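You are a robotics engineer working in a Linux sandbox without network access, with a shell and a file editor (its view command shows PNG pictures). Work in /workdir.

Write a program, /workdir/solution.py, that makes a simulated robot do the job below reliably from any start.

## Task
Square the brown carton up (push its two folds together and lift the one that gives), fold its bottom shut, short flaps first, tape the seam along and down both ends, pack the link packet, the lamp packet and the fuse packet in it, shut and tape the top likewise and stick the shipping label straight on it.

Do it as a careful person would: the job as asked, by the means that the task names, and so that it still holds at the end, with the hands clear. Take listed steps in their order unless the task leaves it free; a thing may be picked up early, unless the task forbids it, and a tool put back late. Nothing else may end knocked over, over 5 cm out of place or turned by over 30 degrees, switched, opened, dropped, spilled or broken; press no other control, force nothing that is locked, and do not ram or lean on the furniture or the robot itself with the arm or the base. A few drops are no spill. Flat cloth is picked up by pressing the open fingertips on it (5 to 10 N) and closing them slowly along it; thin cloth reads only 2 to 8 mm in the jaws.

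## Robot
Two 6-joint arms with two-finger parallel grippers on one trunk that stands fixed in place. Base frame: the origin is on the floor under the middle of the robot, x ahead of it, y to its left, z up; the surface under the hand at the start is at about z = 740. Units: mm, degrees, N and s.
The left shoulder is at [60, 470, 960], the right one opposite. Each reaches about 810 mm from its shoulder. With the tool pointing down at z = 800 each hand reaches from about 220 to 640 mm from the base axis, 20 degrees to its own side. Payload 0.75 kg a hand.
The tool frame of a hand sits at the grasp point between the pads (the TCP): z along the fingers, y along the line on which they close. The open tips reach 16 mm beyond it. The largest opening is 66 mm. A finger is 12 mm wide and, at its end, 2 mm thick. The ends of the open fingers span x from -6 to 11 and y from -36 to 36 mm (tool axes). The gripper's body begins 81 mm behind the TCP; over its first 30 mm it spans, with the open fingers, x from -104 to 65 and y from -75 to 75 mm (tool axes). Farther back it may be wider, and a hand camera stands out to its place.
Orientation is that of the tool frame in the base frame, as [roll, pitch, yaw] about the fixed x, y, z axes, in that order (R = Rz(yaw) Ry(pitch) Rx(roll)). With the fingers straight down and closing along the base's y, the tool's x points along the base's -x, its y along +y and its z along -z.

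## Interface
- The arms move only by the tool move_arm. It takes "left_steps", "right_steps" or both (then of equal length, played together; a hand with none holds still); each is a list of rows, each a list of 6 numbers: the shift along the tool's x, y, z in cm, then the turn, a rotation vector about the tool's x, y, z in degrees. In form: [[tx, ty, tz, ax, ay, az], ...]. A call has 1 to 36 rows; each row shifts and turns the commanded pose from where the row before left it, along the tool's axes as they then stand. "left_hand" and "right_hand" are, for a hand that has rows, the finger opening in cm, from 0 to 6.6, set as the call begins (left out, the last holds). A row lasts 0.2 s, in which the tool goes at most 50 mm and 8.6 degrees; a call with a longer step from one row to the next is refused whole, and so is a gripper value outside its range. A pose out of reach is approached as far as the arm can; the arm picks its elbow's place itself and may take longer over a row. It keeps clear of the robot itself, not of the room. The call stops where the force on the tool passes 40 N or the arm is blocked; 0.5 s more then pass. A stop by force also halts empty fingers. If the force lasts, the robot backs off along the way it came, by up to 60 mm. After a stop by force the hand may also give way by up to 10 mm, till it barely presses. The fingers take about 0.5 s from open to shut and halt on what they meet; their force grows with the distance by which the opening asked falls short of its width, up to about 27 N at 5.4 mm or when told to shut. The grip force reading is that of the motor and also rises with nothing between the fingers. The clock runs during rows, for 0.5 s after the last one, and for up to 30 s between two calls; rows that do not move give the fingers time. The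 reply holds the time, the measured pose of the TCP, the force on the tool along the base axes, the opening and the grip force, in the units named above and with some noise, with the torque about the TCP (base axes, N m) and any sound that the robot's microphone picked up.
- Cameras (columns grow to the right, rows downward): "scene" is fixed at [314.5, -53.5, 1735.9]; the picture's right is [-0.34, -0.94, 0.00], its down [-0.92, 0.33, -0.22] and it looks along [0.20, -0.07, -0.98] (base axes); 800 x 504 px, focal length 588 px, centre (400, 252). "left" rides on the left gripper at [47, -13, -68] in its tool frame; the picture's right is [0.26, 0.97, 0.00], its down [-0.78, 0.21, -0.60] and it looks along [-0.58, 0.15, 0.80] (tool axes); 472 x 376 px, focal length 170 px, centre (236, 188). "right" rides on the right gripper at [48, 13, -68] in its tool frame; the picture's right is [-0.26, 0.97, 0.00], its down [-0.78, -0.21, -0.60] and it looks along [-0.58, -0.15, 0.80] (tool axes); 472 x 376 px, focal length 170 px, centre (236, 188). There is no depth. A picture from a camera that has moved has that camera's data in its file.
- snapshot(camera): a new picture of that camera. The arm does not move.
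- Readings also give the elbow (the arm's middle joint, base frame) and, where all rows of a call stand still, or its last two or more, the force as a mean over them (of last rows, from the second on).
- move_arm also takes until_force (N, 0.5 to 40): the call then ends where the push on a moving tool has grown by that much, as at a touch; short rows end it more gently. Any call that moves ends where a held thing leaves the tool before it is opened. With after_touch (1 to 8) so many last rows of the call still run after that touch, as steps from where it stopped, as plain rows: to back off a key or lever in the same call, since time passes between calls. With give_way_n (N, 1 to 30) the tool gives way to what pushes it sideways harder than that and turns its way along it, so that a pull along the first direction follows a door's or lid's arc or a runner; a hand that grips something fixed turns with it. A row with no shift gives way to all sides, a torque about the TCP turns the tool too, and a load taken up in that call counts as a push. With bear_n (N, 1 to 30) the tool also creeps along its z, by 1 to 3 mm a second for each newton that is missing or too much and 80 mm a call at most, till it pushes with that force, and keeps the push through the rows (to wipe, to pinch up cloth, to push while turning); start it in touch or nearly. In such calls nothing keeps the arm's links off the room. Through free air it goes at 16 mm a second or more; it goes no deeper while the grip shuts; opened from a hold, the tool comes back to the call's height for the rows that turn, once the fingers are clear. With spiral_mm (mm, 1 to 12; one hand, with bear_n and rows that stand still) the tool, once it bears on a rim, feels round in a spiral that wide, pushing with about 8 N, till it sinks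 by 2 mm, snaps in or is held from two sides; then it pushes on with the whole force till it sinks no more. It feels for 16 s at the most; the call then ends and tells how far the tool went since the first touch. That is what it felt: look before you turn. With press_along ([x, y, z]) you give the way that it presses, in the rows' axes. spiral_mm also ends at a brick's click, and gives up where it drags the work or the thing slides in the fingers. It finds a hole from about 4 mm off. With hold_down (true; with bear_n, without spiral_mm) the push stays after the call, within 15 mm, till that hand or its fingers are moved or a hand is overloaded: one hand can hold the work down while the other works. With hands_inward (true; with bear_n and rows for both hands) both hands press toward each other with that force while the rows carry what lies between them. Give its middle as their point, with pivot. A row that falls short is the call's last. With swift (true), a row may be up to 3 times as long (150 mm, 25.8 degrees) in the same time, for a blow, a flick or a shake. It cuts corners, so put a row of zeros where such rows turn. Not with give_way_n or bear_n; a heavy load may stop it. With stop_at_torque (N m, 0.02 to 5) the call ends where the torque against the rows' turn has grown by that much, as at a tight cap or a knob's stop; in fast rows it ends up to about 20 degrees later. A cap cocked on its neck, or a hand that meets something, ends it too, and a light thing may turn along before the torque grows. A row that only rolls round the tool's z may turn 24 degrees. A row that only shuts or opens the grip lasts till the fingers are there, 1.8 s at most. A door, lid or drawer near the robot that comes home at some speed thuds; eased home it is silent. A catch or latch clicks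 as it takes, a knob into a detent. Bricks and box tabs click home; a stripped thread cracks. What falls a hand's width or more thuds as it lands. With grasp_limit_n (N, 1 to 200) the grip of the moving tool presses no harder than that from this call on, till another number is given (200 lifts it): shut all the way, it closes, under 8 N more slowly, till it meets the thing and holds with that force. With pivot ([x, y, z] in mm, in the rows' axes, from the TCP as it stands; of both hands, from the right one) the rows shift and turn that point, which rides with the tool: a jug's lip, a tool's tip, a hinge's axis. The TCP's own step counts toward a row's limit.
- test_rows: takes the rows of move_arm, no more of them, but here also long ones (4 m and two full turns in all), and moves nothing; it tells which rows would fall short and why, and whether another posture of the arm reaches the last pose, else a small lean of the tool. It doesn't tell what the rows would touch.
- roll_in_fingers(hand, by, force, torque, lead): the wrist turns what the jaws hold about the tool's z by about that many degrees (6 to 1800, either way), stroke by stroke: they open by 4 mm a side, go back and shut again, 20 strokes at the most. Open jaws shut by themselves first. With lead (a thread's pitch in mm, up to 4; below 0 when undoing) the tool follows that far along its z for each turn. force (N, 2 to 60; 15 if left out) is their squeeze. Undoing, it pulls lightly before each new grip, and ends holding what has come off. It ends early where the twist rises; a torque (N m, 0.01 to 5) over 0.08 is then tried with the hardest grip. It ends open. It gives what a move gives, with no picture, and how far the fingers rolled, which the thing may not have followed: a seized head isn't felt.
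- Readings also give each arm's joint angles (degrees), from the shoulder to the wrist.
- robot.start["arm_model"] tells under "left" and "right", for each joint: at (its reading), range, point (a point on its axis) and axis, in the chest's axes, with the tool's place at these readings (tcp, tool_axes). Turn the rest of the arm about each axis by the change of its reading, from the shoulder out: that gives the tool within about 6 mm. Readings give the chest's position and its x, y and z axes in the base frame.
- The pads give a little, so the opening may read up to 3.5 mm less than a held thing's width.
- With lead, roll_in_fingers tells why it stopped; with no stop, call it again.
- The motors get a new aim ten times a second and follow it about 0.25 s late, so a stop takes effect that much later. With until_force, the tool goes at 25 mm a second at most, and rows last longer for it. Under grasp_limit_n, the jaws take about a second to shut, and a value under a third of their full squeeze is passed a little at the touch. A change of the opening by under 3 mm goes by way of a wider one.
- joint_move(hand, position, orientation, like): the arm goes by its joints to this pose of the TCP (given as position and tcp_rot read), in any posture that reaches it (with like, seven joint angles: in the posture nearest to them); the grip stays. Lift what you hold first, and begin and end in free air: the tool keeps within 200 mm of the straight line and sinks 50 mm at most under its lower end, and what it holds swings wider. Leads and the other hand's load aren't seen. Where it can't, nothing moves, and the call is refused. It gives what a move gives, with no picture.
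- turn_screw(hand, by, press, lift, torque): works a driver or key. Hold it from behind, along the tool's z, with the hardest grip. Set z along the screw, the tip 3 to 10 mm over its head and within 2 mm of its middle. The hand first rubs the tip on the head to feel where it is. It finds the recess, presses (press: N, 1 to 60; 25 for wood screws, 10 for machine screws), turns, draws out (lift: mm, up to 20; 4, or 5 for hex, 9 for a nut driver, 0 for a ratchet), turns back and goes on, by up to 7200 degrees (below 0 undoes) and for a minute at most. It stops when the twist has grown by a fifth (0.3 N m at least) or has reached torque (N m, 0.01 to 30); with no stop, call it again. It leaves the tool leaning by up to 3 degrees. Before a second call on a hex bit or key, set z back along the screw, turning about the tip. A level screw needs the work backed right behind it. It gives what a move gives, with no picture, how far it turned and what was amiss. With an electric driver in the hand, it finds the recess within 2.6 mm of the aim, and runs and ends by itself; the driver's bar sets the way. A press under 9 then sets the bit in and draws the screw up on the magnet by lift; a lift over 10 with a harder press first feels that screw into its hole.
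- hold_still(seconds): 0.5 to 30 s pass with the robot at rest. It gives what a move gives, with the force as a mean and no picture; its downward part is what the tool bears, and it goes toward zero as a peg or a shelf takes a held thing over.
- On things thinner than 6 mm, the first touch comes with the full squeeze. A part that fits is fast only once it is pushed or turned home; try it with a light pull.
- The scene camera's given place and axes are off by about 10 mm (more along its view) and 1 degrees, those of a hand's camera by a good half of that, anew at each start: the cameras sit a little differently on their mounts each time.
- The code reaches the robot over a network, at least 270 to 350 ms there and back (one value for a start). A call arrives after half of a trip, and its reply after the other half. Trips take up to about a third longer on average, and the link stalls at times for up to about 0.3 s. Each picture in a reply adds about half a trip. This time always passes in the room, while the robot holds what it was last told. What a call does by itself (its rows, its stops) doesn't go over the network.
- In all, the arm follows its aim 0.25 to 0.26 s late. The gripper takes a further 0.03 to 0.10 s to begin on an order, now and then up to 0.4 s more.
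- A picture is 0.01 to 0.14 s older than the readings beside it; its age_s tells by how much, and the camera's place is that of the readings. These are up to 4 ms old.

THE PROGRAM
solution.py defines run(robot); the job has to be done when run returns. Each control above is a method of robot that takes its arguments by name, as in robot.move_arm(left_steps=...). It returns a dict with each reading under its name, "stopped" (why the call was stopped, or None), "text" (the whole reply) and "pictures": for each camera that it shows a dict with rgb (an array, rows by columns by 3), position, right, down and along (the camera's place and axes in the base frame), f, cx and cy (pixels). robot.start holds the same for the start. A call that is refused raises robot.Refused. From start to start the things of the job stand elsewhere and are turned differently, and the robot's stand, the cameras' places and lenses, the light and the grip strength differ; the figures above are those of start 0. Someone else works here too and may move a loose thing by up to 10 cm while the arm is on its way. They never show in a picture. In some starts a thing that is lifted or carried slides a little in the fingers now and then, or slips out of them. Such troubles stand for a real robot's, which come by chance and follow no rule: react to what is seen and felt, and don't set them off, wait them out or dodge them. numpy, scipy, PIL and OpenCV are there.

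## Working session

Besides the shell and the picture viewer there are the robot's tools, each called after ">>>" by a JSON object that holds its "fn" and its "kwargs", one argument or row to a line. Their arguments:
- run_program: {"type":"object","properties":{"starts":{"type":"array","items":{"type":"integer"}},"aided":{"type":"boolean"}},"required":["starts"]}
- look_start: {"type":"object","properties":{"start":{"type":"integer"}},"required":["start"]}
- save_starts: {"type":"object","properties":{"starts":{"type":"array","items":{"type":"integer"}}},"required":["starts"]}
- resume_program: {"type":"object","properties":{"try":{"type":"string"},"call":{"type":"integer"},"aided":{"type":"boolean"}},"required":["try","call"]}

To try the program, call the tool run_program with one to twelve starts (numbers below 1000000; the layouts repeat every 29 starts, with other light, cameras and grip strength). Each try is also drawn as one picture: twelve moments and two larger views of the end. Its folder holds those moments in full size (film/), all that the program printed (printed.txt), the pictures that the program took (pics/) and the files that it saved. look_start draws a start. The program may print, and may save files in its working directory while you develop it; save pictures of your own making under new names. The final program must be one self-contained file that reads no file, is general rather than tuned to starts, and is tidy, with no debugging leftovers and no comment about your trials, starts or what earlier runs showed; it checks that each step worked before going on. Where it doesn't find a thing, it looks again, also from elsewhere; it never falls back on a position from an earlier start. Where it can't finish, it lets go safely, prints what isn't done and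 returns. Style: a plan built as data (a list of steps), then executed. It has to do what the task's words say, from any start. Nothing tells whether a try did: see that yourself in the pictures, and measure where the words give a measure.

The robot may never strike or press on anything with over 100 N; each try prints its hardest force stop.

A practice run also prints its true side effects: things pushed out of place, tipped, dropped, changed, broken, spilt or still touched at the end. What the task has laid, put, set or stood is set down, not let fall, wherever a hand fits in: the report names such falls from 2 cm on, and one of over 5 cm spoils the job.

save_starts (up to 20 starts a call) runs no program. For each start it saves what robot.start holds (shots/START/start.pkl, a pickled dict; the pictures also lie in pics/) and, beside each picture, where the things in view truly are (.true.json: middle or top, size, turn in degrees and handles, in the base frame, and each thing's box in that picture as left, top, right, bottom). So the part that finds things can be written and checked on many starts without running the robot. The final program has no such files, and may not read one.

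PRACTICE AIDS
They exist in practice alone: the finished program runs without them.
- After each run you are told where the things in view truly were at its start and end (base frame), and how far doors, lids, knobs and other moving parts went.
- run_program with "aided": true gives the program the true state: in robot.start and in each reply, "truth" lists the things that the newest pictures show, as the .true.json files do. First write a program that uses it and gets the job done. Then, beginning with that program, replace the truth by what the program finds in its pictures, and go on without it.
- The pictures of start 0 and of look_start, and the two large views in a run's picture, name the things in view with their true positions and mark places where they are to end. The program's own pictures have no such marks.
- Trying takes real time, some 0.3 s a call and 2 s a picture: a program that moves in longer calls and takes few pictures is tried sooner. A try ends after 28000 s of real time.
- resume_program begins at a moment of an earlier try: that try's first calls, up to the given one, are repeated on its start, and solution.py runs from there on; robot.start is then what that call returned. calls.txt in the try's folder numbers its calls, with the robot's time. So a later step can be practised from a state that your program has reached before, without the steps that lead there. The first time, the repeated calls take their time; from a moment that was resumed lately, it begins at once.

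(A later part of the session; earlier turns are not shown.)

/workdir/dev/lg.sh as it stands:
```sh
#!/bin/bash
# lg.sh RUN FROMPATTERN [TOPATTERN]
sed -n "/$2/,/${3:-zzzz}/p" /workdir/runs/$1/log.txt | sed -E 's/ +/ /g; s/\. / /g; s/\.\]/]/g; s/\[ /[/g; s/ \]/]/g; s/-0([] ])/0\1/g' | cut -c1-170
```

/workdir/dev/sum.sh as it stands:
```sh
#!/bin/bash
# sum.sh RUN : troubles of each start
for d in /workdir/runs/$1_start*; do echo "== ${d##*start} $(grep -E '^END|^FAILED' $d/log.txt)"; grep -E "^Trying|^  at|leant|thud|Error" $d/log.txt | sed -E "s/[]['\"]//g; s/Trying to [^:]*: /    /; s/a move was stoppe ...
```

>>> {"fn": "run_program", "kwargs": {
  "starts": [182,183,184,186,187,188,189,190,191,192,206,208]
}}

```text
start 182: the program ran to its end; ended at 1030 s after 541 calls; force stops 0; side effects: none; picture: runs/068_start182/film.png
truly, at the start (base frame, mm): brown carton middle [470.0, -190.0, 742.0], turned -90.0 degrees; link packet middle [356.0, 18.0, 757.0], turned 134.0 degrees; brown carton inside top [428.0, -190.0, 813.0], turned -90.0 degrees; lamp packet middle [530.0, 101.0, 759.0], turned 161.0 degrees; fuse packet middle [353.0, 155.0, 755.0], turned -119.0 degrees; shipping label middle [623.0, 40.0, 815.0], turned -90.0 degrees; brown carton back bottom flap middle [386.0, -330.0, 751.0], turned to 0.0 degrees (shut 90.0, open 0.0); brown carton front bottom flap middle [386.0, -190.0, 742.0], turned to 0.0 degrees (shut 90.0, open 0.0); brown carton left bottom flap middle [390.0, -160.0, 748.0], turned to 0.0 degrees (shut 90.0, open 0.0); brown carton back wall middle [470.0, -330.0, 751.0], turned to 178.0 degrees (shut 90.0, open 0.0); brown carton left wall middle [470.0, -160.0, 748.0], turned to 2.0 degrees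 (shut 90.0, open 0.0); brown carton back top flap middle [554.0, -330.0, 751.0], turned to 0.0 degrees (shut 90.0, open 0.0); brown carton left top flap middle [550.0, -160.0, 748.0], turned to 0.0 degrees (shut 90.0, open 0.0); brown carton front top flap middle [554.0, -190.0, 742.0], turned to 0.0 degrees (shut 90.0, open 0.0); red tape gun middle [514.0, -556.0, 769.0], turned 10.0 degrees
truly, at the end (base frame, mm): brown carton middle [456.0, -180.0, 790.0], turned -94.0 degrees; shipping label middle [348.0, -172.0, 840.0], turned 176.0 degrees; red tape gun middle [516.0, -556.0, 769.0], turned 11.0 degrees; brown carton right wall middle [376.0, -277.0, 790.0], turned to 89.0 degrees (shut 90.0, open 0.0); brown carton right top flap middle [378.0, -242.0, 834.0], turned to 89.9 degrees (shut 90.0, open 0.0); brown carton back top flap middle [348.0, -174.0, 838.0], turned to 90.3 degrees (shut 90.0, open 0.0); brown carton front top flap middle [420.0, -177.0, 838.0], turned to 90.1 degrees (shut 90.0, open 0.0)
truly, parts that move: brown carton back bottom flap turns from 90 (shut) to 0 (open) degrees: 0 at the start, -0.3 to 90.3 on the way, 89.9 at the end; brown carton front bottom flap turns from 90 (shut) to 0 (open) degrees: 0 at the start, -0.6 to 90.4 on the way, 90 at the end; brown carton left bottom flap turns from 90 (shut) to 0 (open) degrees: 0 at the start, 0 to 106 on the way, 89.7 at the end; brown carton back wall turns from 90 (shut) to 0 (open) degrees: 178 at the start, 45 to 178 on the way, 91 at the end; brown carton left wall turns from 90 (shut) to 0 (open) degrees: 2 at the start, 2 to 135 on the way, 89 at the end; brown carton back top flap turns from 90 (shut) to 0 (open) degrees: 0 at the start, -1 to 90.4 on the way,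 90.3 at the end; brown carton left top flap turns from 90 (shut) to 0 (open) degrees: 0 at the start, 0 to 112.1 on the way, 89.9 at the end; brown carton front top flap turns from 90 (shut) to 0 (open) degrees: 0 at the start, -1 to 90.3 on the way, 90.1 at the end

start 183: the program ran to its end; ended at 988 s after 509 calls; force stops 0; side effects: none; picture: runs/068_start183/film.png
truly, at the start (base frame, mm): brown carton middle [415.0, -190.0, 742.0], turned -20.0 degrees; link packet middle [493.0, 200.0, 757.0], turned 118.0 degrees; brown carton inside top [400.0, -230.0, 813.0], turned -20.0 degrees; lamp packet middle [379.0, 19.0, 759.0], turned 14.0 degrees; fuse packet middle [360.0, 242.0, 755.0], turned 156.0 degrees; shipping label middle [550.0, 69.0, 815.0], turned -117.0 degrees; brown carton left bottom flap middle [359.0, -255.0, 748.0], turned to 0.0 degrees (shut 90.0, open 0.0); brown carton front bottom flap middle [386.0, -269.0, 742.0], turned to 0.0 degrees (shut 90.0, open 0.0); brown carton left wall middle [386.0, -180.0, 748.0], turned to 2.0 degrees (shut 90.0, open 0.0); brown carton back bottom flap middle [517.0, -318.0, 751.0], turned to 0.0 degrees (shut 90.0, open 0.0); brown carton back wall middle [546.0, -239.0, 751.0], turned to 178.0 degrees (shut 90.0, open 0.0); brown carton left top flap middle [414.0, -105.0, 748.0], turned to 0.0 degrees (shut 90.0, open 0.0); brown carton front top flap middle [444.0, -112.0, 742.0], turned to 0.0 degrees (shut 90.0, open 0.0); brown carton back top flap middle [575.0, -160.0, 751.0], turned to 0.0 degrees (shut 90.0, open 0.0); red tape gun middle [502.0, -490.0, 769.0], turned 5.0 degrees; carton leaflet middle [788.0, -243.0, 873.0], turned -90.0 degrees
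truly, at the end (base frame, mm): brown carton middle [439.0, -175.0, 790.0], turned -90.0 degrees; shipping label middle [334.0, -171.0, 840.0], turned 180.0 degrees; red tape gun middle [504.0, -492.0, 769.0], turned 5.0 degrees; brown carton right wall middle [366.0, -277.0, 790.0], turned to 89.5 degrees (shut 90.0, open 0.0); brown carton right top flap middle [367.0, -241.0, 834.0], turned to 89.9 degrees (shut 90.0, open 0.0); brown carton back top flap middle [331.0, -175.0, 838.0], turned to 90.2 degrees (shut 90.0, open 0.0); brown carton front top flap middle [404.0, -175.0, 838.0], turned to 90.1 degrees (shut 90.0, open 0.0); brown carton back wall middle [296.0, -175.0, 790.0], turned to 90.5 degrees (shut 90.0, open 0.0)
truly, parts that move: brown carton left bottom flap turns from 90 (shut) to 0 (open) degrees: 0 at the start, 0 to 112 on the way, 89.7 at the end; brown carton front bottom flap turns from 90 (shut) to 0 (open) degrees: 0 at the start, 0 to 90.3 on the way, 90.1 at the end; brown carton left wall turns from 90 (shut) to 0 (open) degrees: 2 at the start, 2 to 135 on the way, 89.5 at the end; brown carton back bottom flap turns from 90 (shut) to 0 (open) degrees: 0 at the start, -0.8 to 90.4 on the way, 89.9 at the end; brown carton back wall turns from 90 (shut) to 0 (open) degrees: 178 at the start, 45 to 178 on the way, 90.5 at the end; brown carton left top flap turns from 90 (shut) to 0 (open) degrees: 0 at the start, 0 to 107.7 on the way, 90 at the end; brown carton front top flap turns from 90 (shut) to 0 (open) degrees: 0 at the start, -1.2 to 90.3 on the way, 90.1 at the end; brown carton back top flap turns from 90 (shut) to 0 (open) degrees: 0 at the start, -0.7 to 90.4 on the way, 90.2 at the end

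start 184: the program ran to its end; ended at 983 s after 542 calls; force stops 0; side effects: none; picture: runs/068_start184/film.png
truly, at the start (base frame, mm): brown carton middle [411.0, -174.0, 742.0], turned -113.0 degrees; link packet middle [381.0, 52.0, 757.0], turned 133.0 degrees; brown carton inside top [372.0, -157.0, 813.0], turned -113.0 degrees; lamp packet middle [527.0, 128.0, 759.0], turned -160.0 degrees; fuse packet middle [390.0, 245.0, 755.0], turned -112.0 degrees; shipping label middle [615.0, 95.0, 815.0], turned -97.0 degrees; brown carton left bottom flap middle [349.0, -114.0, 748.0], turned to 0.0 degrees (shut 90.0, open 0.0); brown carton front bottom flap middle [334.0, -140.0, 742.0], turned to 0.0 degrees (shut 90.0, open 0.0); brown carton back bottom flap middle [278.0, -269.0, 751.0], turned to 0.0 degrees (shut 90.0, open 0.0); brown carton left wall middle [423.0, -146.0, 748.0], turned to 2.0 degrees (shut 90.0, open 0.0); brown carton back wall middle [355.0, -302.0, 751.0], turned to 178.0 degrees (shut 90.0, open 0.0); label feeder middle [647.0, 91.0, 777.0], turned -97.0 degrees; brown carton left top flap middle [496.0, -178.0, 748.0], turned to 0.0 degrees (shut 90.0, open 0.0); brown carton front top flap middle [487.0, -207.0, 742.0], turned to 0.0 degrees (shut 90.0, open 0.0); brown carton back top flap middle [432.0, -335.0, 751.0], turned to 0.0 degrees (shut 90.0, open 0.0)
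truly, at the end (base frame, mm): brown carton middle [447.0, -179.0, 790.0], turned -94.0 degrees; shipping label middle [342.0, -171.0, 840.0], turned 176.0 degrees; red tape gun middle [494.0, -501.0, 769.0], turned 6.0 degrees; brown carton right wall middle [368.0, -277.0, 790.0], turned to 89.0 degrees (shut 90.0, open 0.0); brown carton right top flap middle [370.0, -241.0, 834.0], turned to 89.9 degrees (shut 90.0, open 0.0); brown carton back top flap middle [339.0, -174.0, 838.0], turned to 90.2 degrees (shut 90.0, open 0.0); brown carton front top flap middle [411.0, -177.0, 838.0], turned to 90.2 degrees (shut 90.0, open 0.0)
truly, parts that move: brown carton left bottom flap turns from 90 (shut) to 0 (open) degrees: 0 at the start, 0 to 115.3 on the way, 89.7 at the end; brown carton front bottom flap turns from 90 (shut) to 0 (open) degrees: 0 at the start, -0.1 to 90.3 on the way, 90 at the end; brown carton back bottom flap turns from 90 (shut) to 0 (open) degrees: 0 at the start, 0 to 90.3 on the way, 90 at the end; brown carton left wall turns from 90 (shut) to 0 (open) degrees: 2 at the start, 2 to 135 on the way, 89 at the end; brown carton back wall turns from 90 (shut) to 0 (open) degrees: 178 at the start, 45 to 178 on the way, 91 at the end; brown carton left top flap turns from 90 (shut) to 0 (open) degrees: 0 at the start, 0 to 110.1 on the way, 89.9 at the end; brown carton front top flap turns from 90 (shut) to 0 (open) degrees: 0 at the start, -1.3 to 90.3 on the way, 90.2 at the end; brown carton back top flap turns from 90 (shut) to 0 (open) degrees: 0 at the start, -0.7 to 90.4 on the way, 90.2 at the end

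start 186: the program ran to its end; ended at 1119 s after 577 calls; force stops 0; side effects: none; picture: runs/068_start186/film.png
truly, at the start (base frame, mm): brown carton middle [351.0, -216.0, 742.0], turned -61.0 degrees; link packet middle [391.0, 0.0, 757.0], turned 98.0 degrees; brown carton inside top [314.0, -236.0, 813.0], turned -61.0 degrees; lamp packet middle [465.0, 164.0, 759.0], turned -20.0 degrees; fuse packet middle [261.0, 149.0, 755.0], turned 144.0 degrees; shipping label middle [521.0, 20.0, 815.0], turned -101.0 degrees; brown carton left wall middle [337.0, -189.0, 748.0], turned to 2.0 degrees (shut 90.0, open 0.0); brown carton left bottom flap middle [267.0, -228.0, 748.0], turned to 0.0 degrees (shut 90.0, open 0.0); brown carton left top flap middle [407.0, -151.0, 748.0], turned to 0.0 degrees (shut 90.0, open 0.0); brown carton front bottom flap middle [278.0, -256.0, 742.0], turned to 0.0 degrees (shut 90.0, open 0.0); brown carton front top flap middle [425.0, -175.0, 742.0], turned to 0.0 degrees (shut 90.0, open 0.0); brown carton back wall middle [419.0, -338.0, 751.0], turned to 178.0 degrees (shut 90.0, open 0.0); brown carton back bottom flap middle [345.0, -379.0, 751.0], turned to 0.0 degrees (shut 90.0, open 0.0); brown carton back top flap middle [492.0, -298.0, 751.0], turned to 0.0 degrees (shut 90.0, open 0.0); label feeder middle [553.0, 13.0, 777.0], turned -101.0 degrees; red tape gun middle [399.0, -548.0, 769.0], turned 20.0 degrees
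truly, at the end (base frame, mm): brown carton middle [432.0, -186.0, 790.0], turned -97.0 degrees; shipping label middle [323.0, -172.0, 840.0], turned 173.0 degrees; red tape gun middle [395.0, -548.0, 769.0], turned 21.0 degrees; brown carton right wall middle [348.0, -280.0, 790.0], turned to 88.4 degrees (shut 90.0, open 0.0); brown carton right top flap middle [352.0, -245.0, 834.0], turned to 89.9 degrees (shut 90.0, open 0.0); brown carton back top flap middle [324.0, -177.0, 838.0], turned to 90.2 degrees (shut 90.0, open 0.0); brown carton front top flap middle [397.0, -182.0, 838.0], turned to 89.8 degrees (shut 90.0, open 0.0)
truly, parts that move: brown carton left wall turns from 90 (shut) to 0 (open) degrees: 2 at the start, 2 to 135 on the way, 88.4 at the end; brown carton left bottom flap turns from 90 (shut) to 0 (open) degrees: 0 at the start, 0 to 107.8 on the way, 89.7 at the end; brown carton left top flap turns from 90 (shut) to 0 (open) degrees: 0 at the start, 0 to 110.1 on the way, 89.9 at the end; brown carton front bottom flap turns from 90 (shut) to 0 (open) degrees: 0 at the start, 0 to 90.3 on the way, 90 at the end; brown carton front top flap turns from 90 (shut) to 0 (open) degrees: 0 at the start, -1.9 to 90.4 on the way, 89.8 at the end; brown carton back wall turns from 90 (shut) to 0 (open) degrees: 178 at the start, 45 to 178 on the way, 91.6 at the end; brown carton back bottom flap turns from 90 (shut) to 0 (open) degrees: 0 at the start, 0 to 90.3 on the way, 89.6 at the end; brown carton back top flap turns from 90 (shut) to 0 (open) degrees: 0 at the start, -0.7 to 90.3 on the way, 90.2 at the end

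start 187: the program ran to its end; ended at 1077 s after 557 calls; force stops 0; side effects: none; picture: runs/068_start187/film.png
truly, at the start (base frame, mm): brown carton middle [422.0, -209.0, 742.0], turned -98.0 degrees; link packet middle [394.0, -19.0, 757.0], turned 65.0 degrees; brown carton inside top [381.0, -203.0, 813.0], turned -98.0 degrees; lamp packet middle [386.0, 150.0, 759.0], turned 14.0 degrees; fuse packet middle [273.0, 158.0, 755.0], turned -139.0 degrees; shipping label middle [530.0, 16.0, 815.0], turned -90.0 degrees; brown carton left wall middle [427.0, -179.0, 748.0], turned to 2.0 degrees (shut 90.0, open 0.0); brown carton back wall middle [403.0, -348.0, 751.0], turned to 178.0 degrees (shut 90.0, open 0.0); brown carton left top flap middle [506.0, -190.0, 748.0], turned to 0.0 degrees (shut 90.0, open 0.0); brown carton front top flap middle [506.0, -220.0, 742.0], turned to 0.0 degrees (shut 90.0, open 0.0); brown carton back top flap middle [486.0, -359.0, 751.0], turned to 0.0 degrees (shut 90.0, open 0.0); brown carton left bottom flap middle [347.0, -168.0, 748.0], turned to 0.0 degrees (shut 90.0, open 0.0); brown carton front bottom flap middle [339.0, -198.0, 742.0], turned to 0.0 degrees (shut 90.0, open 0.0); brown carton back bottom flap middle [320.0, -336.0, 751.0], turned to 0.0 degrees (shut 90.0, open 0.0); carton leaflet middle [720.0, -293.0, 873.0], turned -86.0 degrees; label feeder middle [563.0, 16.0, 777.0], turned -90.0 degrees
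truly, at the end (base frame, mm): brown carton middle [443.0, -174.0, 790.0], turned -91.0 degrees; shipping label middle [337.0, -172.0, 840.0], turned 179.0 degrees; red tape gun middle [428.0, -566.0, 769.0], turned 16.0 degrees; brown carton right wall middle [369.0, -275.0, 790.0], turned to 89.1 degrees (shut 90.0, open 0.0); brown carton right top flap middle [370.0, -240.0, 834.0], turned to 89.9 degrees (shut 90.0, open 0.0); brown carton back top flap middle [335.0, -174.0, 838.0], turned to 90.3 degrees (shut 90.0, open 0.0); brown carton front top flap middle [408.0, -173.0, 838.0], turned to 90.2 degrees (shut 90.0, open 0.0)
truly, parts that move: brown carton left wall turns from 90 (shut) to 0 (open) degrees: 2 at the start, 2 to 135 on the way, 89.1 at the end; brown carton back wall turns from 90 (shut) to 0 (open) degrees: 178 at the start, 45 to 178 on the way, 90.9 at the end; brown carton left top flap turns from 90 (shut) to 0 (open) degrees: 0 at the start, 0 to 110 on the way, 89.9 at the end; brown carton front top flap turns from 90 (shut) to 0 (open) degrees: 0 at the start, -2.3 to 90.4 on the way, 90.2 at the end; brown carton back top flap turns from 90 (shut) to 0 (open) degrees: 0 at the start, -0.3 to 90.4 on the way, 90.3 at the end; brown carton left bottom flap turns from 90 (shut) to 0 (open) degrees: 0 at the start, 0 to 112.9 on the way, 89.7 at the end; brown carton front bottom flap turns from 90 (shut) to 0 (open) degrees: 0 at the start, 0 to 90.4 on the way, 90 at the end; brown carton back bottom flap turns from 90 (shut) to 0 (open) degrees: 0 at the start, 0 to 90.4 on the way, 90 at the end

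start 188: the program ran to its end; ended at 1089 s after 558 calls; force stops 0; side effects: none; picture: runs/068_start188/film.png
truly, at the start (base frame, mm): link packet middle [347.0, 15.0, 757.0], turned -4.0 degrees; brown carton inside top [428.0, -190.0, 813.0], turned -90.0 degrees; lamp packet middle [449.0, 82.0, 759.0], turned 128.0 degrees; fuse packet middle [462.0, 171.0, 755.0], turned 82.0 degrees; shipping label middle [623.0, 40.0, 815.0], turned -90.0 degrees; brown carton left bottom flap middle [390.0, -160.0, 748.0], turned to 0.0 degrees (shut 90.0, open 0.0); brown carton front bottom flap middle [386.0, -190.0, 742.0], turned to 0.0 degrees (shut 90.0, open 0.0); brown carton back bottom flap middle [386.0, -330.0, 751.0], turned to 0.0 degrees (shut 90.0, open 0.0); brown carton left wall middle [470.0, -160.0, 748.0], turned to 2.0 degrees (shut 90.0, open 0.0); brown carton back wall middle [470.0, -330.0, 751.0], turned to 178.0 degrees (shut 90.0, open 0.0); brown carton left top flap middle [550.0, -160.0, 748.0], turned to 0.0 degrees (shut 90.0, open 0.0); brown carton front top flap middle [554.0, -190.0, 742.0], turned to 0.0 degrees (shut 90.0, open 0.0); brown carton back top flap middle [554.0, -330.0, 751.0], turned to 0.0 degrees (shut 90.0, open 0.0)
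truly, at the end (base frame, mm): brown carton middle [458.0, -180.0, 790.0], turned -94.0 degrees; shipping label middle [355.0, -172.0, 840.0], turned 177.0 degrees; red tape gun middle [510.0, -554.0, 769.0], turned 12.0 degrees; brown carton right wall middle [380.0, -279.0, 790.0], turned to 88.8 degrees (shut 90.0, open 0.0); brown carton right top flap middle [382.0, -243.0, 834.0], turned to 89.9 degrees (shut 90.0, open 0.0); brown carton back top flap middle [351.0, -176.0, 838.0], turned to 90.2 degrees (shut 90.0, open 0.0); brown carton front top flap middle [423.0, -178.0, 838.0], turned to 90.1 degrees (shut 90.0, open 0.0)
truly, parts that move: brown carton left bottom flap turns from 90 (shut) to 0 (open) degrees: 0 at the start, 0 to 106.4 on the way, 89.7 at the end; brown carton front bottom flap turns from 90 (shut) to 0 (open) degrees: 0 at the start, -0.6 to 90.3 on the way, 90 at the end; brown carton back bottom flap turns from 90 (shut) to 0 (open) degrees: 0 at the start, 0 to 90.3 on the way, 90 at the end; brown carton left wall turns from 90 (shut) to 0 (open) degrees: 2 at the start, 2 to 135 on the way, 88.8 at the end; brown carton back wall turns from 90 (shut) to 0 (open) degrees: 178 at the start, 45 to 178 on the way, 91.2 at the end; brown carton left top flap turns from 90 (shut) to 0 (open) degrees: 0 at the start, 0 to 108.1 on the way, 89.9 at the end; brown carton front top flap turns from 90 (shut) to 0 (open) degrees: 0 at the start, -2.1 to 90.3 on the way, 90.1 at the end; brown carton back top flap turns from 90 (shut) to 0 (open) degrees: 0 at the start, -0.7 to 90.4 on the way, 90.2 at the end

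start 189: the program ran to its end; ended at 1077 s after 548 calls; force stops 0; side effects: none; picture: runs/068_start189/film.png
truly, at the start (base frame, mm): brown carton middle [392.0, -207.0, 742.0], turned -74.0 degrees; link packet middle [426.0, -25.0, 757.0], turned 54.0 degrees; brown carton inside top [351.0, -218.0, 813.0], turned -74.0 degrees; lamp packet middle [626.0, -52.0, 759.0], turned -93.0 degrees; fuse packet middle [375.0, 95.0, 755.0], turned -180.0 degrees; shipping label middle [631.0, 86.0, 815.0], turned -74.0 degrees; brown carton back wall middle [429.0, -342.0, 751.0], turned to 178.0 degrees (shut 90.0, open 0.0); brown carton back bottom flap middle [348.0, -364.0, 751.0], turned to 0.0 degrees (shut 90.0, open 0.0); brown carton back top flap middle [510.0, -319.0, 751.0], turned to 0.0 degrees (shut 90.0, open 0.0); brown carton left wall middle [384.0, -178.0, 748.0], turned to 2.0 degrees (shut 90.0, open 0.0); brown carton front bottom flap middle [311.0, -230.0, 742.0], turned to 0.0 degrees (shut 90.0, open 0.0); brown carton left bottom flap middle [307.0, -199.0, 748.0], turned to 0.0 degrees (shut 90.0, open 0.0); brown carton front top flap middle [472.0, -185.0, 742.0], turned to 0.0 degrees (shut 90.0, open 0.0); brown carton left top flap middle [461.0, -157.0, 748.0], turned to 0.0 degrees (shut 90.0, open 0.0); red tape gun middle [526.0, -519.0, 769.0], turned 14.0 degrees
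truly, at the end (base frame, mm): brown carton middle [463.0, -168.0, 790.0], turned -91.0 degrees; shipping label middle [355.0, -167.0, 840.0], turned 179.0 degrees; red tape gun middle [524.0, -516.0, 769.0], turned 16.0 degrees; brown carton right wall middle [389.0, -270.0, 790.0], turned to 89.2 degrees (shut 90.0, open 0.0); brown carton right top flap middle [390.0, -234.0, 834.0], turned to 89.9 degrees (shut 90.0, open 0.0); brown carton back top flap middle [355.0, -168.0, 838.0], turned to 90.2 degrees (shut 90.0, open 0.0); brown carton front top flap middle [427.0, -167.0, 838.0], turned to 90.1 degrees (shut 90.0, open 0.0)
truly, parts that move: brown carton back wall turns from 90 (shut) to 0 (open) degrees: 178 at the start, 45 to 178 on the way, 90.8 at the end; brown carton back bottom flap turns from 90 (shut) to 0 (open) degrees: 0 at the start, 0 to 90.3 on the way, 90 at the end; brown carton back top flap turns from 90 (shut) to 0 (open) degrees: 0 at the start, -0.5 to 90.4 on the way, 90.2 at the end; brown carton left wall turns from 90 (shut) to 0 (open) degrees: 2 at the start, 2 to 135 on the way, 89.2 at the end; brown carton front bottom flap turns from 90 (shut) to 0 (open) degrees: 0 at the start, 0 to 90.4 on the way, 90 at the end; brown carton left bottom flap turns from 90 (shut) to 0 (open) degrees: 0 at the start, 0 to 107.7 on the way, 89.7 at the end; brown carton front top flap turns from 90 (shut) to 0 (open) degrees: 0 at the start, -0.9 to 90.3 on the way, 90.1 at the end; brown carton left top flap turns from 90 (shut) to 0 (open) degrees: 0 at the start, 0 to 108.8 on the way, 89.9 at the end

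start 190: the program ran to its end; ended at 1038 s after 543 calls; force stops 0; side effects: none; picture: runs/068_start190/film.png
truly, at the start (base frame, mm): brown carton middle [385.0, -182.0, 742.0], turned -65.0 degrees; link packet middle [371.0, 178.0, 757.0], turned -98.0 degrees; brown carton inside top [347.0, -200.0, 813.0], turned -65.0 degrees; lamp packet middle [502.0, 49.0, 759.0], turned 17.0 degrees; fuse packet middle [379.0, 86.0, 755.0], turned 55.0 degrees; shipping label middle [591.0, 106.0, 815.0], turned -87.0 degrees; brown carton left bottom flap middle [300.0, -189.0, 748.0], turned to 0.0 degrees (shut 90.0, open 0.0); brown carton front bottom flap middle [309.0, -218.0, 742.0], turned to 0.0 degrees (shut 90.0, open 0.0); brown carton left wall middle [372.0, -155.0, 748.0], turned to 2.0 degrees (shut 90.0, open 0.0); brown carton back bottom flap middle [369.0, -344.0, 751.0], turned to 0.0 degrees (shut 90.0, open 0.0); brown carton back wall middle [445.0, -308.0, 751.0], turned to 178.0 degrees (shut 90.0, open 0.0); brown carton left top flap middle [444.0, -121.0, 748.0], turned to 0.0 degrees (shut 90.0, open 0.0); brown carton front top flap middle [461.0, -146.0, 742.0], turned to 0.0 degrees (shut 90.0, open 0.0); brown carton back top flap middle [521.0, -273.0, 751.0], turned to 0.0 degrees (shut 90.0, open 0.0)
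truly, at the end (base frame, mm): brown carton middle [444.0, -175.0, 790.0], turned -90.0 degrees; shipping label middle [336.0, -173.0, 840.0], turned 180.0 degrees; red tape gun middle [508.0, -530.0, 769.0], turned -5.0 degrees; brown carton right wall middle [372.0, -276.0, 790.0], turned to 90.0 degrees (shut 90.0, open 0.0); brown carton right top flap middle [372.0, -241.0, 834.0], turned to 89.9 degrees (shut 90.0, open 0.0); brown carton back top flap middle [336.0, -174.0, 838.0], turned to 90.2 degrees (shut 90.0, open 0.0); brown carton front top flap middle [409.0, -175.0, 838.0], turned to 90.1 degrees (shut 90.0, open 0.0); brown carton back wall middle [301.0, -174.0, 790.0], turned to 90.0 degrees (shut 90.0, open 0.0)
truly, parts that move: brown carton left bottom flap turns from 90 (shut) to 0 (open) degrees: 0 at the start, 0 to 115.3 on the way, 89.7 at the end; brown carton front bottom flap turns from 90 (shut) to 0 (open) degrees: 0 at the start, 0 to 90.3 on the way, 90 at the end; brown carton left wall turns from 90 (shut) to 0 (open) degrees: 2 at the start, 2 to 135 on the way, 90 at the end; brown carton back bottom flap turns from 90 (shut) to 0 (open) degrees: 0 at the start, -0.2 to 90.4 on the way, 90 at the end; brown carton back wall turns from 90 (shut) to 0 (open) degrees: 178 at the start, 45 to 178 on the way, 90 at the end; brown carton left top flap turns from 90 (shut) to 0 (open) degrees: 0 at the start, 0 to 111.7 on the way, 89.9 at the end; brown carton front top flap turns from 90 (shut) to 0 (open) degrees: 0 at the start, -1 to 90.3 on the way, 90.1 at the end; brown carton back top flap turns from 90 (shut) to 0 (open) degrees: 0 at the start, -1 to 90.4 on the way, 90.2 at the end

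start 191: the program ran to its end; ended at 1005 s after 541 calls; force stops 0; side effects: none; picture: runs/068_start191/film.png
truly, at the start (base frame, mm): brown carton middle [429.0, -224.0, 742.0], turned -79.0 degrees; link packet middle [397.0, -30.0, 757.0], turned -91.0 degrees; brown carton inside top [388.0, -232.0, 813.0], turned -79.0 degrees; lamp packet middle [450.0, 132.0, 759.0], turned 19.0 degrees; fuse packet middle [327.0, 136.0, 755.0], turned -6.0 degrees; shipping label middle [564.0, 44.0, 815.0], turned -93.0 degrees; brown carton back bottom flap middle [373.0, -377.0, 751.0], turned to 0.0 degrees (shut 90.0, open 0.0); brown carton front bottom flap middle [347.0, -240.0, 742.0], turned to 0.0 degrees (shut 90.0, open 0.0); brown carton left bottom flap middle [345.0, -209.0, 748.0], turned to 0.0 degrees (shut 90.0, open 0.0); brown carton back wall middle [455.0, -361.0, 751.0], turned to 178.0 degrees (shut 90.0, open 0.0); brown carton left wall middle [423.0, -194.0, 748.0], turned to 2.0 degrees (shut 90.0, open 0.0); brown carton left top flap middle [502.0, -179.0, 748.0], turned to 0.0 degrees (shut 90.0, open 0.0); brown carton back top flap middle [538.0, -346.0, 751.0], turned to 0.0 degrees (shut 90.0, open 0.0); brown carton front top flap middle [511.0, -208.0, 742.0], turned to 0.0 degrees (shut 90.0, open 0.0); label feeder middle [597.0, 42.0, 777.0], turned -93.0 degrees; red tape gun middle [499.0, -575.0, 769.0], turned 22.0 degrees
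truly, at the end (base frame, mm): brown carton middle [446.0, -176.0, 790.0], turned -94.0 degrees; shipping label middle [337.0, -170.0, 840.0], turned 176.0 degrees; red tape gun middle [496.0, -573.0, 769.0], turned 23.0 degrees; brown carton right wall middle [367.0, -275.0, 790.0], turned to 88.4 degrees (shut 90.0, open 0.0); brown carton right top flap middle [369.0, -240.0, 834.0], turned to 89.9 degrees (shut 90.0, open 0.0); brown carton back top flap middle [338.0, -173.0, 838.0], turned to 90.2 degrees (shut 90.0, open 0.0); brown carton front top flap middle [410.0, -174.0, 838.0], turned to 90.2 degrees (shut 90.0, open 0.0)
truly, parts that move: brown carton back bottom flap turns from 90 (shut) to 0 (open) degrees: 0 at the start, -0.1 to 90.4 on the way, 89.8 at the end; brown carton front bottom flap turns from 90 (shut) to 0 (open) degrees: 0 at the start, -0.1 to 90.4 on the way, 90 at the end; brown carton left bottom flap turns from 90 (shut) to 0 (open) degrees: 0 at the start, 0 to 110.2 on the way, 89.7 at the end; brown carton back wall turns from 90 (shut) to 0 (open) degrees: 178 at the start, 45 to 178 on the way, 91.6 at the end; brown carton left wall turns from 90 (shut) to 0 (open) degrees: 2 at the start, 2 to 135 on the way, 88.4 at the end; brown carton left top flap turns from 90 (shut) to 0 (open) degrees: 0 at the start, 0 to 108.3 on the way, 89.9 at the end; brown carton back top flap turns from 90 (shut) to 0 (open) degrees: 0 at the start, -0.5 to 90.4 on the way, 90.2 at the end; brown carton front top flap turns from 90 (shut) to 0 (open) degrees: 0 at the start, -2.1 to 90.3 on the way, 90.2 at the end

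start 192: the program ran to its end; ended at 358 s after 139 calls; force stops 0; side effects: none; picture: runs/068_start192/film.png
truly, at the start (base frame, mm): brown carton middle [441.0, -103.0, 742.0], turned -82.0 degrees; link packet middle [463.0, 92.0, 757.0], turned -78.0 degrees; brown carton inside top [399.0, -109.0, 813.0], turned -82.0 degrees; lamp packet middle [501.0, 209.0, 759.0], turned -105.0 degrees; fuse packet middle [378.0, 301.0, 755.0], turned 89.0 degrees; shipping label middle [663.0, 144.0, 815.0], turned -87.0 degrees; brown carton left bottom flap middle [357.0, -84.0, 748.0], turned to 0.0 degrees (shut 90.0, open 0.0); brown carton front bottom flap middle [357.0, -114.0, 742.0], turned to 0.0 degrees (shut 90.0, open 0.0); brown carton back bottom flap middle [376.0, -253.0, 751.0], turned to 0.0 degrees (shut 90.0, open 0.0); brown carton left wall middle [437.0, -74.0, 748.0], turned to 2.0 degrees (shut 90.0, open 0.0); brown carton back wall middle [459.0, -242.0, 751.0], turned to 178.0 degrees (shut 90.0, open 0.0); brown carton left top flap middle [516.0, -63.0, 748.0], turned to 0.0 degrees (shut 90.0, open 0.0); brown carton front top flap middle [524.0, -92.0, 742.0], turned to 0.0 degrees (shut 90.0, open 0.0); brown carton back top flap middle [542.0, -231.0, 751.0], turned to 0.0 degrees (shut 90.0, open 0.0); label feeder middle [696.0, 145.0, 777.0], turned -87.0 degrees
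truly, at the end (base frame, mm): brown carton middle [441.0, -103.0, 742.0], turned -82.0 degrees; link packet middle [463.0, 92.0, 757.0], turned -78.0 degrees; brown carton inside top [399.0, -109.0, 813.0], turned -82.0 degrees; lamp packet middle [501.0, 209.0, 759.0], turned -105.0 degrees; fuse packet middle [378.0, 301.0, 755.0], turned 89.0 degrees; shipping label middle [663.0, 144.0, 815.0], turned -87.0 degrees; red tape gun middle [582.0, -493.0, 769.0], turned -6.0 degrees; brown carton right bottom flap middle [384.0, -282.0, 744.0], turned to -0.0 degrees (shut 90.0, open 0.0); brown carton back bottom flap middle [376.0, -253.0, 751.0], turned to 0.0 degrees (shut 90.0, open 0.0); brown carton back wall middle [459.0, -242.0, 751.0], turned to 178.0 degrees (shut 90.0, open 0.0)
truly, parts that move: brown carton left bottom flap turns from 90 (shut) to 0 (open) degrees: 0 at the start, 0 to 0 on the way, 0 at the end; brown carton front bottom flap turns from 90 (shut) to 0 (open) degrees: 0 at the start, 0 to 0 on the way, 0 at the end; brown carton back bottom flap turns from 90 (shut) to 0 (open) degrees: 0 at the start, 0 to 0 on the way, 0 at the end; brown carton left wall turns from 90 (shut) to 0 (open) degrees: 2 at the start, 2 to 2 on the way, 2 at the end; brown carton back wall turns from 90 (shut) to 0 (open) degrees: 178 at the start, 178 to 178 on the way, 178 at the end; brown carton left top flap turns from 90 (shut) to 0 (open) degrees: 0 at the start, 0 to 0 on the way, 0 at the end; brown carton front top flap turns from 90 (shut) to 0 (open) degrees: 0 at the start, 0 to 0 on the way, 0 at the end; brown carton back top flap turns from 90 (shut) to 0 (open) degrees: 0 at the start, 0 to 0 on the way, 0 at the end

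start 206: the program ran to its end; ended at 1180 s after 624 calls; force stops 0; side effects: none; picture: runs/068_start206/film.png
truly, at the start (base frame, mm): link packet middle [482.0, 71.0, 757.0], turned 67.0 degrees; brown carton inside top [514.0, -161.0, 813.0], turned -102.0 degrees; lamp packet middle [592.0, 225.0, 759.0], turned -55.0 degrees; fuse packet middle [441.0, 210.0, 755.0], turned 119.0 degrees; shipping label middle [609.0, 62.0, 815.0], turned -98.0 degrees; brown carton back bottom flap middle [444.0, -289.0, 751.0], turned to 0.0 degrees (shut 90.0, open 0.0); brown carton front bottom flap middle [473.0, -152.0, 742.0], turned to 0.0 degrees (shut 90.0, open 0.0); brown carton left bottom flap middle [483.0, -124.0, 748.0], turned to 0.0 degrees (shut 90.0, open 0.0); brown carton back wall middle [526.0, -307.0, 751.0], turned to 178.0 degrees (shut 90.0, open 0.0); brown carton left wall middle [561.0, -140.0, 748.0], turned to 2.0 degrees (shut 90.0, open 0.0); brown carton back top flap middle [607.0, -324.0, 751.0], turned to 0.0 degrees (shut 90.0, open 0.0); label feeder middle [641.0, 58.0, 777.0], turned -98.0 degrees; brown carton left top flap middle [639.0, -157.0, 748.0], turned to 0.0 degrees (shut 90.0, open 0.0); brown carton front top flap middle [637.0, -187.0, 742.0], turned to 0.0 degrees (shut 90.0, open 0.0)
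truly, at the end (base frame, mm): brown carton middle [388.0, -168.0, 47.0], turned -80.0 degrees; link packet middle [336.0, -233.0, 41.0], turned -78.0 degrees; brown carton inside top [308.0, -182.0, 29.0], turned -80.0 degrees; lamp packet middle [337.0, -174.0, 35.0], turned -82.0 degrees; fuse packet middle [358.0, -222.0, 67.0], turned 100.0 degrees; shipping label middle [609.0, 62.0, 815.0], turned -98.0 degrees; red tape gun middle [585.0, -551.0, 769.0], turned 15.0 degrees
truly, parts that move: brown carton back bottom flap turns from 90 (shut) to 0 (open) degrees: 0 at the start, 0 to 90.3 on the way, 89.3 at the end; brown carton front bottom flap turns from 90 (shut) to 0 (open) degrees: 0 at the start, -4.3 to 90.3 on the way, 90 at the end; brown carton left bottom flap turns from 90 (shut) to 0 (open) degrees: 0 at the start, 0 to 104.1 on the way, 89.6 at the end; brown carton back wall turns from 90 (shut) to 0 (open) degrees: 178 at the start, 45 to 178 on the way, 91.5 at the end; brown carton left wall turns from 90 (shut) to 0 (open) degrees: 2 at the start, 2 to 135 on the way, 88.5 at the end; brown carton back top flap turns from 90 (shut) to 0 (open) degrees: 0 at the start, -25.3 to 36.4 on the way, -6.5 at the end; brown carton left top flap turns from 90 (shut) to 0 (open) degrees: 0 at the start, 0 to 92.7 on the way, 47.2 at the end; brown carton front top flap turns from 90 (shut) to 0 (open) degrees: 0 at the start, -0.9 to 12.8 on the way, 0.5 at the end

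start 208: the program ran to its end; ended at 1075 s after 569 calls; force stops 0; side effects: none; picture: runs/068_start208/film.png
truly, at the start (base frame, mm): brown carton middle [406.0, -207.0, 742.0], turned -58.0 degrees; link packet middle [562.0, -110.0, 757.0], turned 27.0 degrees; brown carton inside top [370.0, -229.0, 813.0], turned -58.0 degrees; lamp packet middle [302.0, 115.0, 759.0], turned -9.0 degrees; fuse packet middle [438.0, -8.0, 755.0], turned -60.0 degrees; shipping label middle [487.0, 144.0, 815.0], turned -93.0 degrees; brown carton back bottom flap middle [408.0, -370.0, 751.0], turned to 0.0 degrees (shut 90.0, open 0.0); brown carton back wall middle [479.0, -327.0, 751.0], turned to 178.0 degrees (shut 90.0, open 0.0); brown carton front bottom flap middle [335.0, -251.0, 742.0], turned to 0.0 degrees (shut 90.0, open 0.0); brown carton left bottom flap middle [322.0, -224.0, 748.0], turned to 0.0 degrees (shut 90.0, open 0.0); brown carton left wall middle [390.0, -182.0, 748.0], turned to 2.0 degrees (shut 90.0, open 0.0); brown carton back top flap middle [551.0, -283.0, 751.0], turned to 0.0 degrees (shut 90.0, open 0.0); brown carton front top flap middle [477.0, -163.0, 742.0], turned to 0.0 degrees (shut 90.0, open 0.0); brown carton left top flap middle [458.0, -140.0, 748.0], turned to 0.0 degrees (shut 90.0, open 0.0); red tape gun middle [450.0, -566.0, 769.0], turned 14.0 degrees; label feeder middle [520.0, 142.0, 777.0], turned -93.0 degrees
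truly, at the end (base frame, mm): brown carton middle [439.0, -181.0, 790.0], turned -94.0 degrees; shipping label middle [331.0, -171.0, 840.0], turned 176.0 degrees; red tape gun middle [450.0, -565.0, 769.0], turned 13.0 degrees; brown carton right wall middle [360.0, -278.0, 790.0], turned to 89.2 degrees (shut 90.0, open 0.0); brown carton right top flap middle [362.0, -243.0, 834.0], turned to 89.9 degrees (shut 90.0, open 0.0); label feeder middle [520.0, 142.0, 777.0], turned -94.0 degrees; brown carton back top flap middle [332.0, -175.0, 838.0], turned to 90.2 degrees (shut 90.0, open 0.0); brown carton front top flap middle [404.0, -179.0, 838.0], turned to 90.2 degrees (shut 90.0, open 0.0)
truly, parts that move: brown carton back bottom flap turns from 90 (shut) to 0 (open) degrees: 0 at the start, 0 to 90.3 on the way, 89.8 at the end; brown carton back wall turns from 90 (shut) to 0 (open) degrees: 178 at the start, 45 to 178 on the way, 90.8 at the end; brown carton front bottom flap turns from 90 (shut) to 0 (open) degrees: 0 at the start, 0 to 90.4 on the way, 90 at the end; brown carton left bottom flap turns from 90 (shut) to 0 (open) degrees: 0 at the start, 0 to 110.9 on the way, 89.7 at the end; brown carton left wall turns from 90 (shut) to 0 (open) degrees: 2 at the start, 2 to 135 on the way, 89.2 at the end; brown carton back top flap turns from 90 (shut) to 0 (open) degrees: 0 at the start, 0 to 90.4 on the way, 90.2 at the end; brown carton front top flap turns from 90 (shut) to 0 (open) degrees: 0 at the start, -1.7 to 90.3 on the way, 90.2 at the end; brown carton left top flap turns from 90 (shut) to 0 (open) degrees: 0 at the start, 0 to 110.9 on the way, 89.9 at the end
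```

```bash
cd /workdir; dev/sum.sh 068 | cut -c1-220; cut -c1-220 runs/068_start192/log.txt | head -40; dev/lg.sh 068_start206 "STEP 8" | cut -c1-200 | head -50
```

```text
== 182 END call 541 t 1030
== 183 END call 509 t 988
== 184 END call 542 t 983
  at pack:251, pick_packet:188 331
    the lamp packet is not in the fingers.
== 186 END call 577 t 1118
  at square:167, push_folds:129 122
    the folds do not give.
== 187 END call 557 t 1077
== 188 END call 558 t 1089
== 189 END call 548 t 1077
== 190 END call 543 t 1038
== 191 END call 541 t 1005
== 192 FAILED
  at survey:78 32
    the pictures of the flat carton do not agree.
  at survey:78 66
    the pictures of the flat carton do not agree.
  at survey:78 100
    the pictures of the flat carton do not agree.
  at survey:78 134
    the pictures of the flat carton do not agree.
== 206 FAILED
  at make_room:164, pick_packet:188 63
    the lamp packet is not in the fingers.
  524 the right wrist leant on something, up to 24 N
  527 the right wrist leant on something, up to 23 N
  at fold_near:154, reach:372 534
    the left hand cannot reach all that it has to.
  at stand:255, locate:135 555
    cannot make out the carton.
  573 heard: thud, thud
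  at stand:255, locate:135 576
    cannot make out the carton.
  at stand:255, locate:135 597
    cannot make out the carton.
  at stand:255, locate:135 618
    cannot make out the carton.
== 208 END call 569 t 1075
STEP 0 look the table over call 0 t 0
DO survey  call 0 t 0
  at ['survey:78'] 32
Trying to look the table over: the pictures of the flat carton do not agree.
DO survey  call 37 t 95
  at ['survey:78'] 66
Trying to look the table over: the pictures of the flat carton do not agree.
DO survey  call 71 t 182
  at ['survey:78'] 100
Trying to look the table over: the pictures of the flat carton do not agree.
DO survey  call 105 t 269
  at ['survey:78'] 134
Trying to look the table over: the pictures of the flat carton do not agree.
FAILED
STEP 8 shut and tape its top call 481 t 910
DO stand taping 90 call 481 t 910
[484] loc stand:255 [403 0 -92 90 93] 0.57
[488] loc carry:202 [403 -6 -93 90 92] 0.37
[498] loc carry:214 [424 -162 -90 90 87] 0.39
DO fold_shorts call 498 t 938
DO fold_far call 503 t 951
[506] loc catch_shorts:96 [422 -159 -89 90 92] 0.63
DO fold_near call 521 t 986
 [524] the right wrist leant on something, up to 24 N
 [527] the right wrist leant on something, up to 23 N
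[534] loc fold_near:153 [302 -194 -64 90 89] 0.35
 at ['fold_near:154', 'reach:372'] 534
Trying to shut and tape its top: the left hand cannot reach all that it has to.
DO stand taping 90 call 540 t 1024
 at ['stand:255', 'locate:135'] 555
Trying to shut and tape its top: cannot make out the carton.
DO stand taping 90 call 561 t 1063
 [573] heard: thud, thud
 at ['stand:255', 'locate:135'] 576
Trying to shut and tape its top: cannot make out the carton.
DO stand taping 90 call 582 t 1102
 at ['stand:255', 'locate:135'] 597
Trying to shut and tape its top: cannot make out the carton.
DO stand taping 90 call 603 t 1141
 at ['stand:255', 'locate:135'] 618
Trying to shut and tape its top: cannot make out the carton.
FAILED
```

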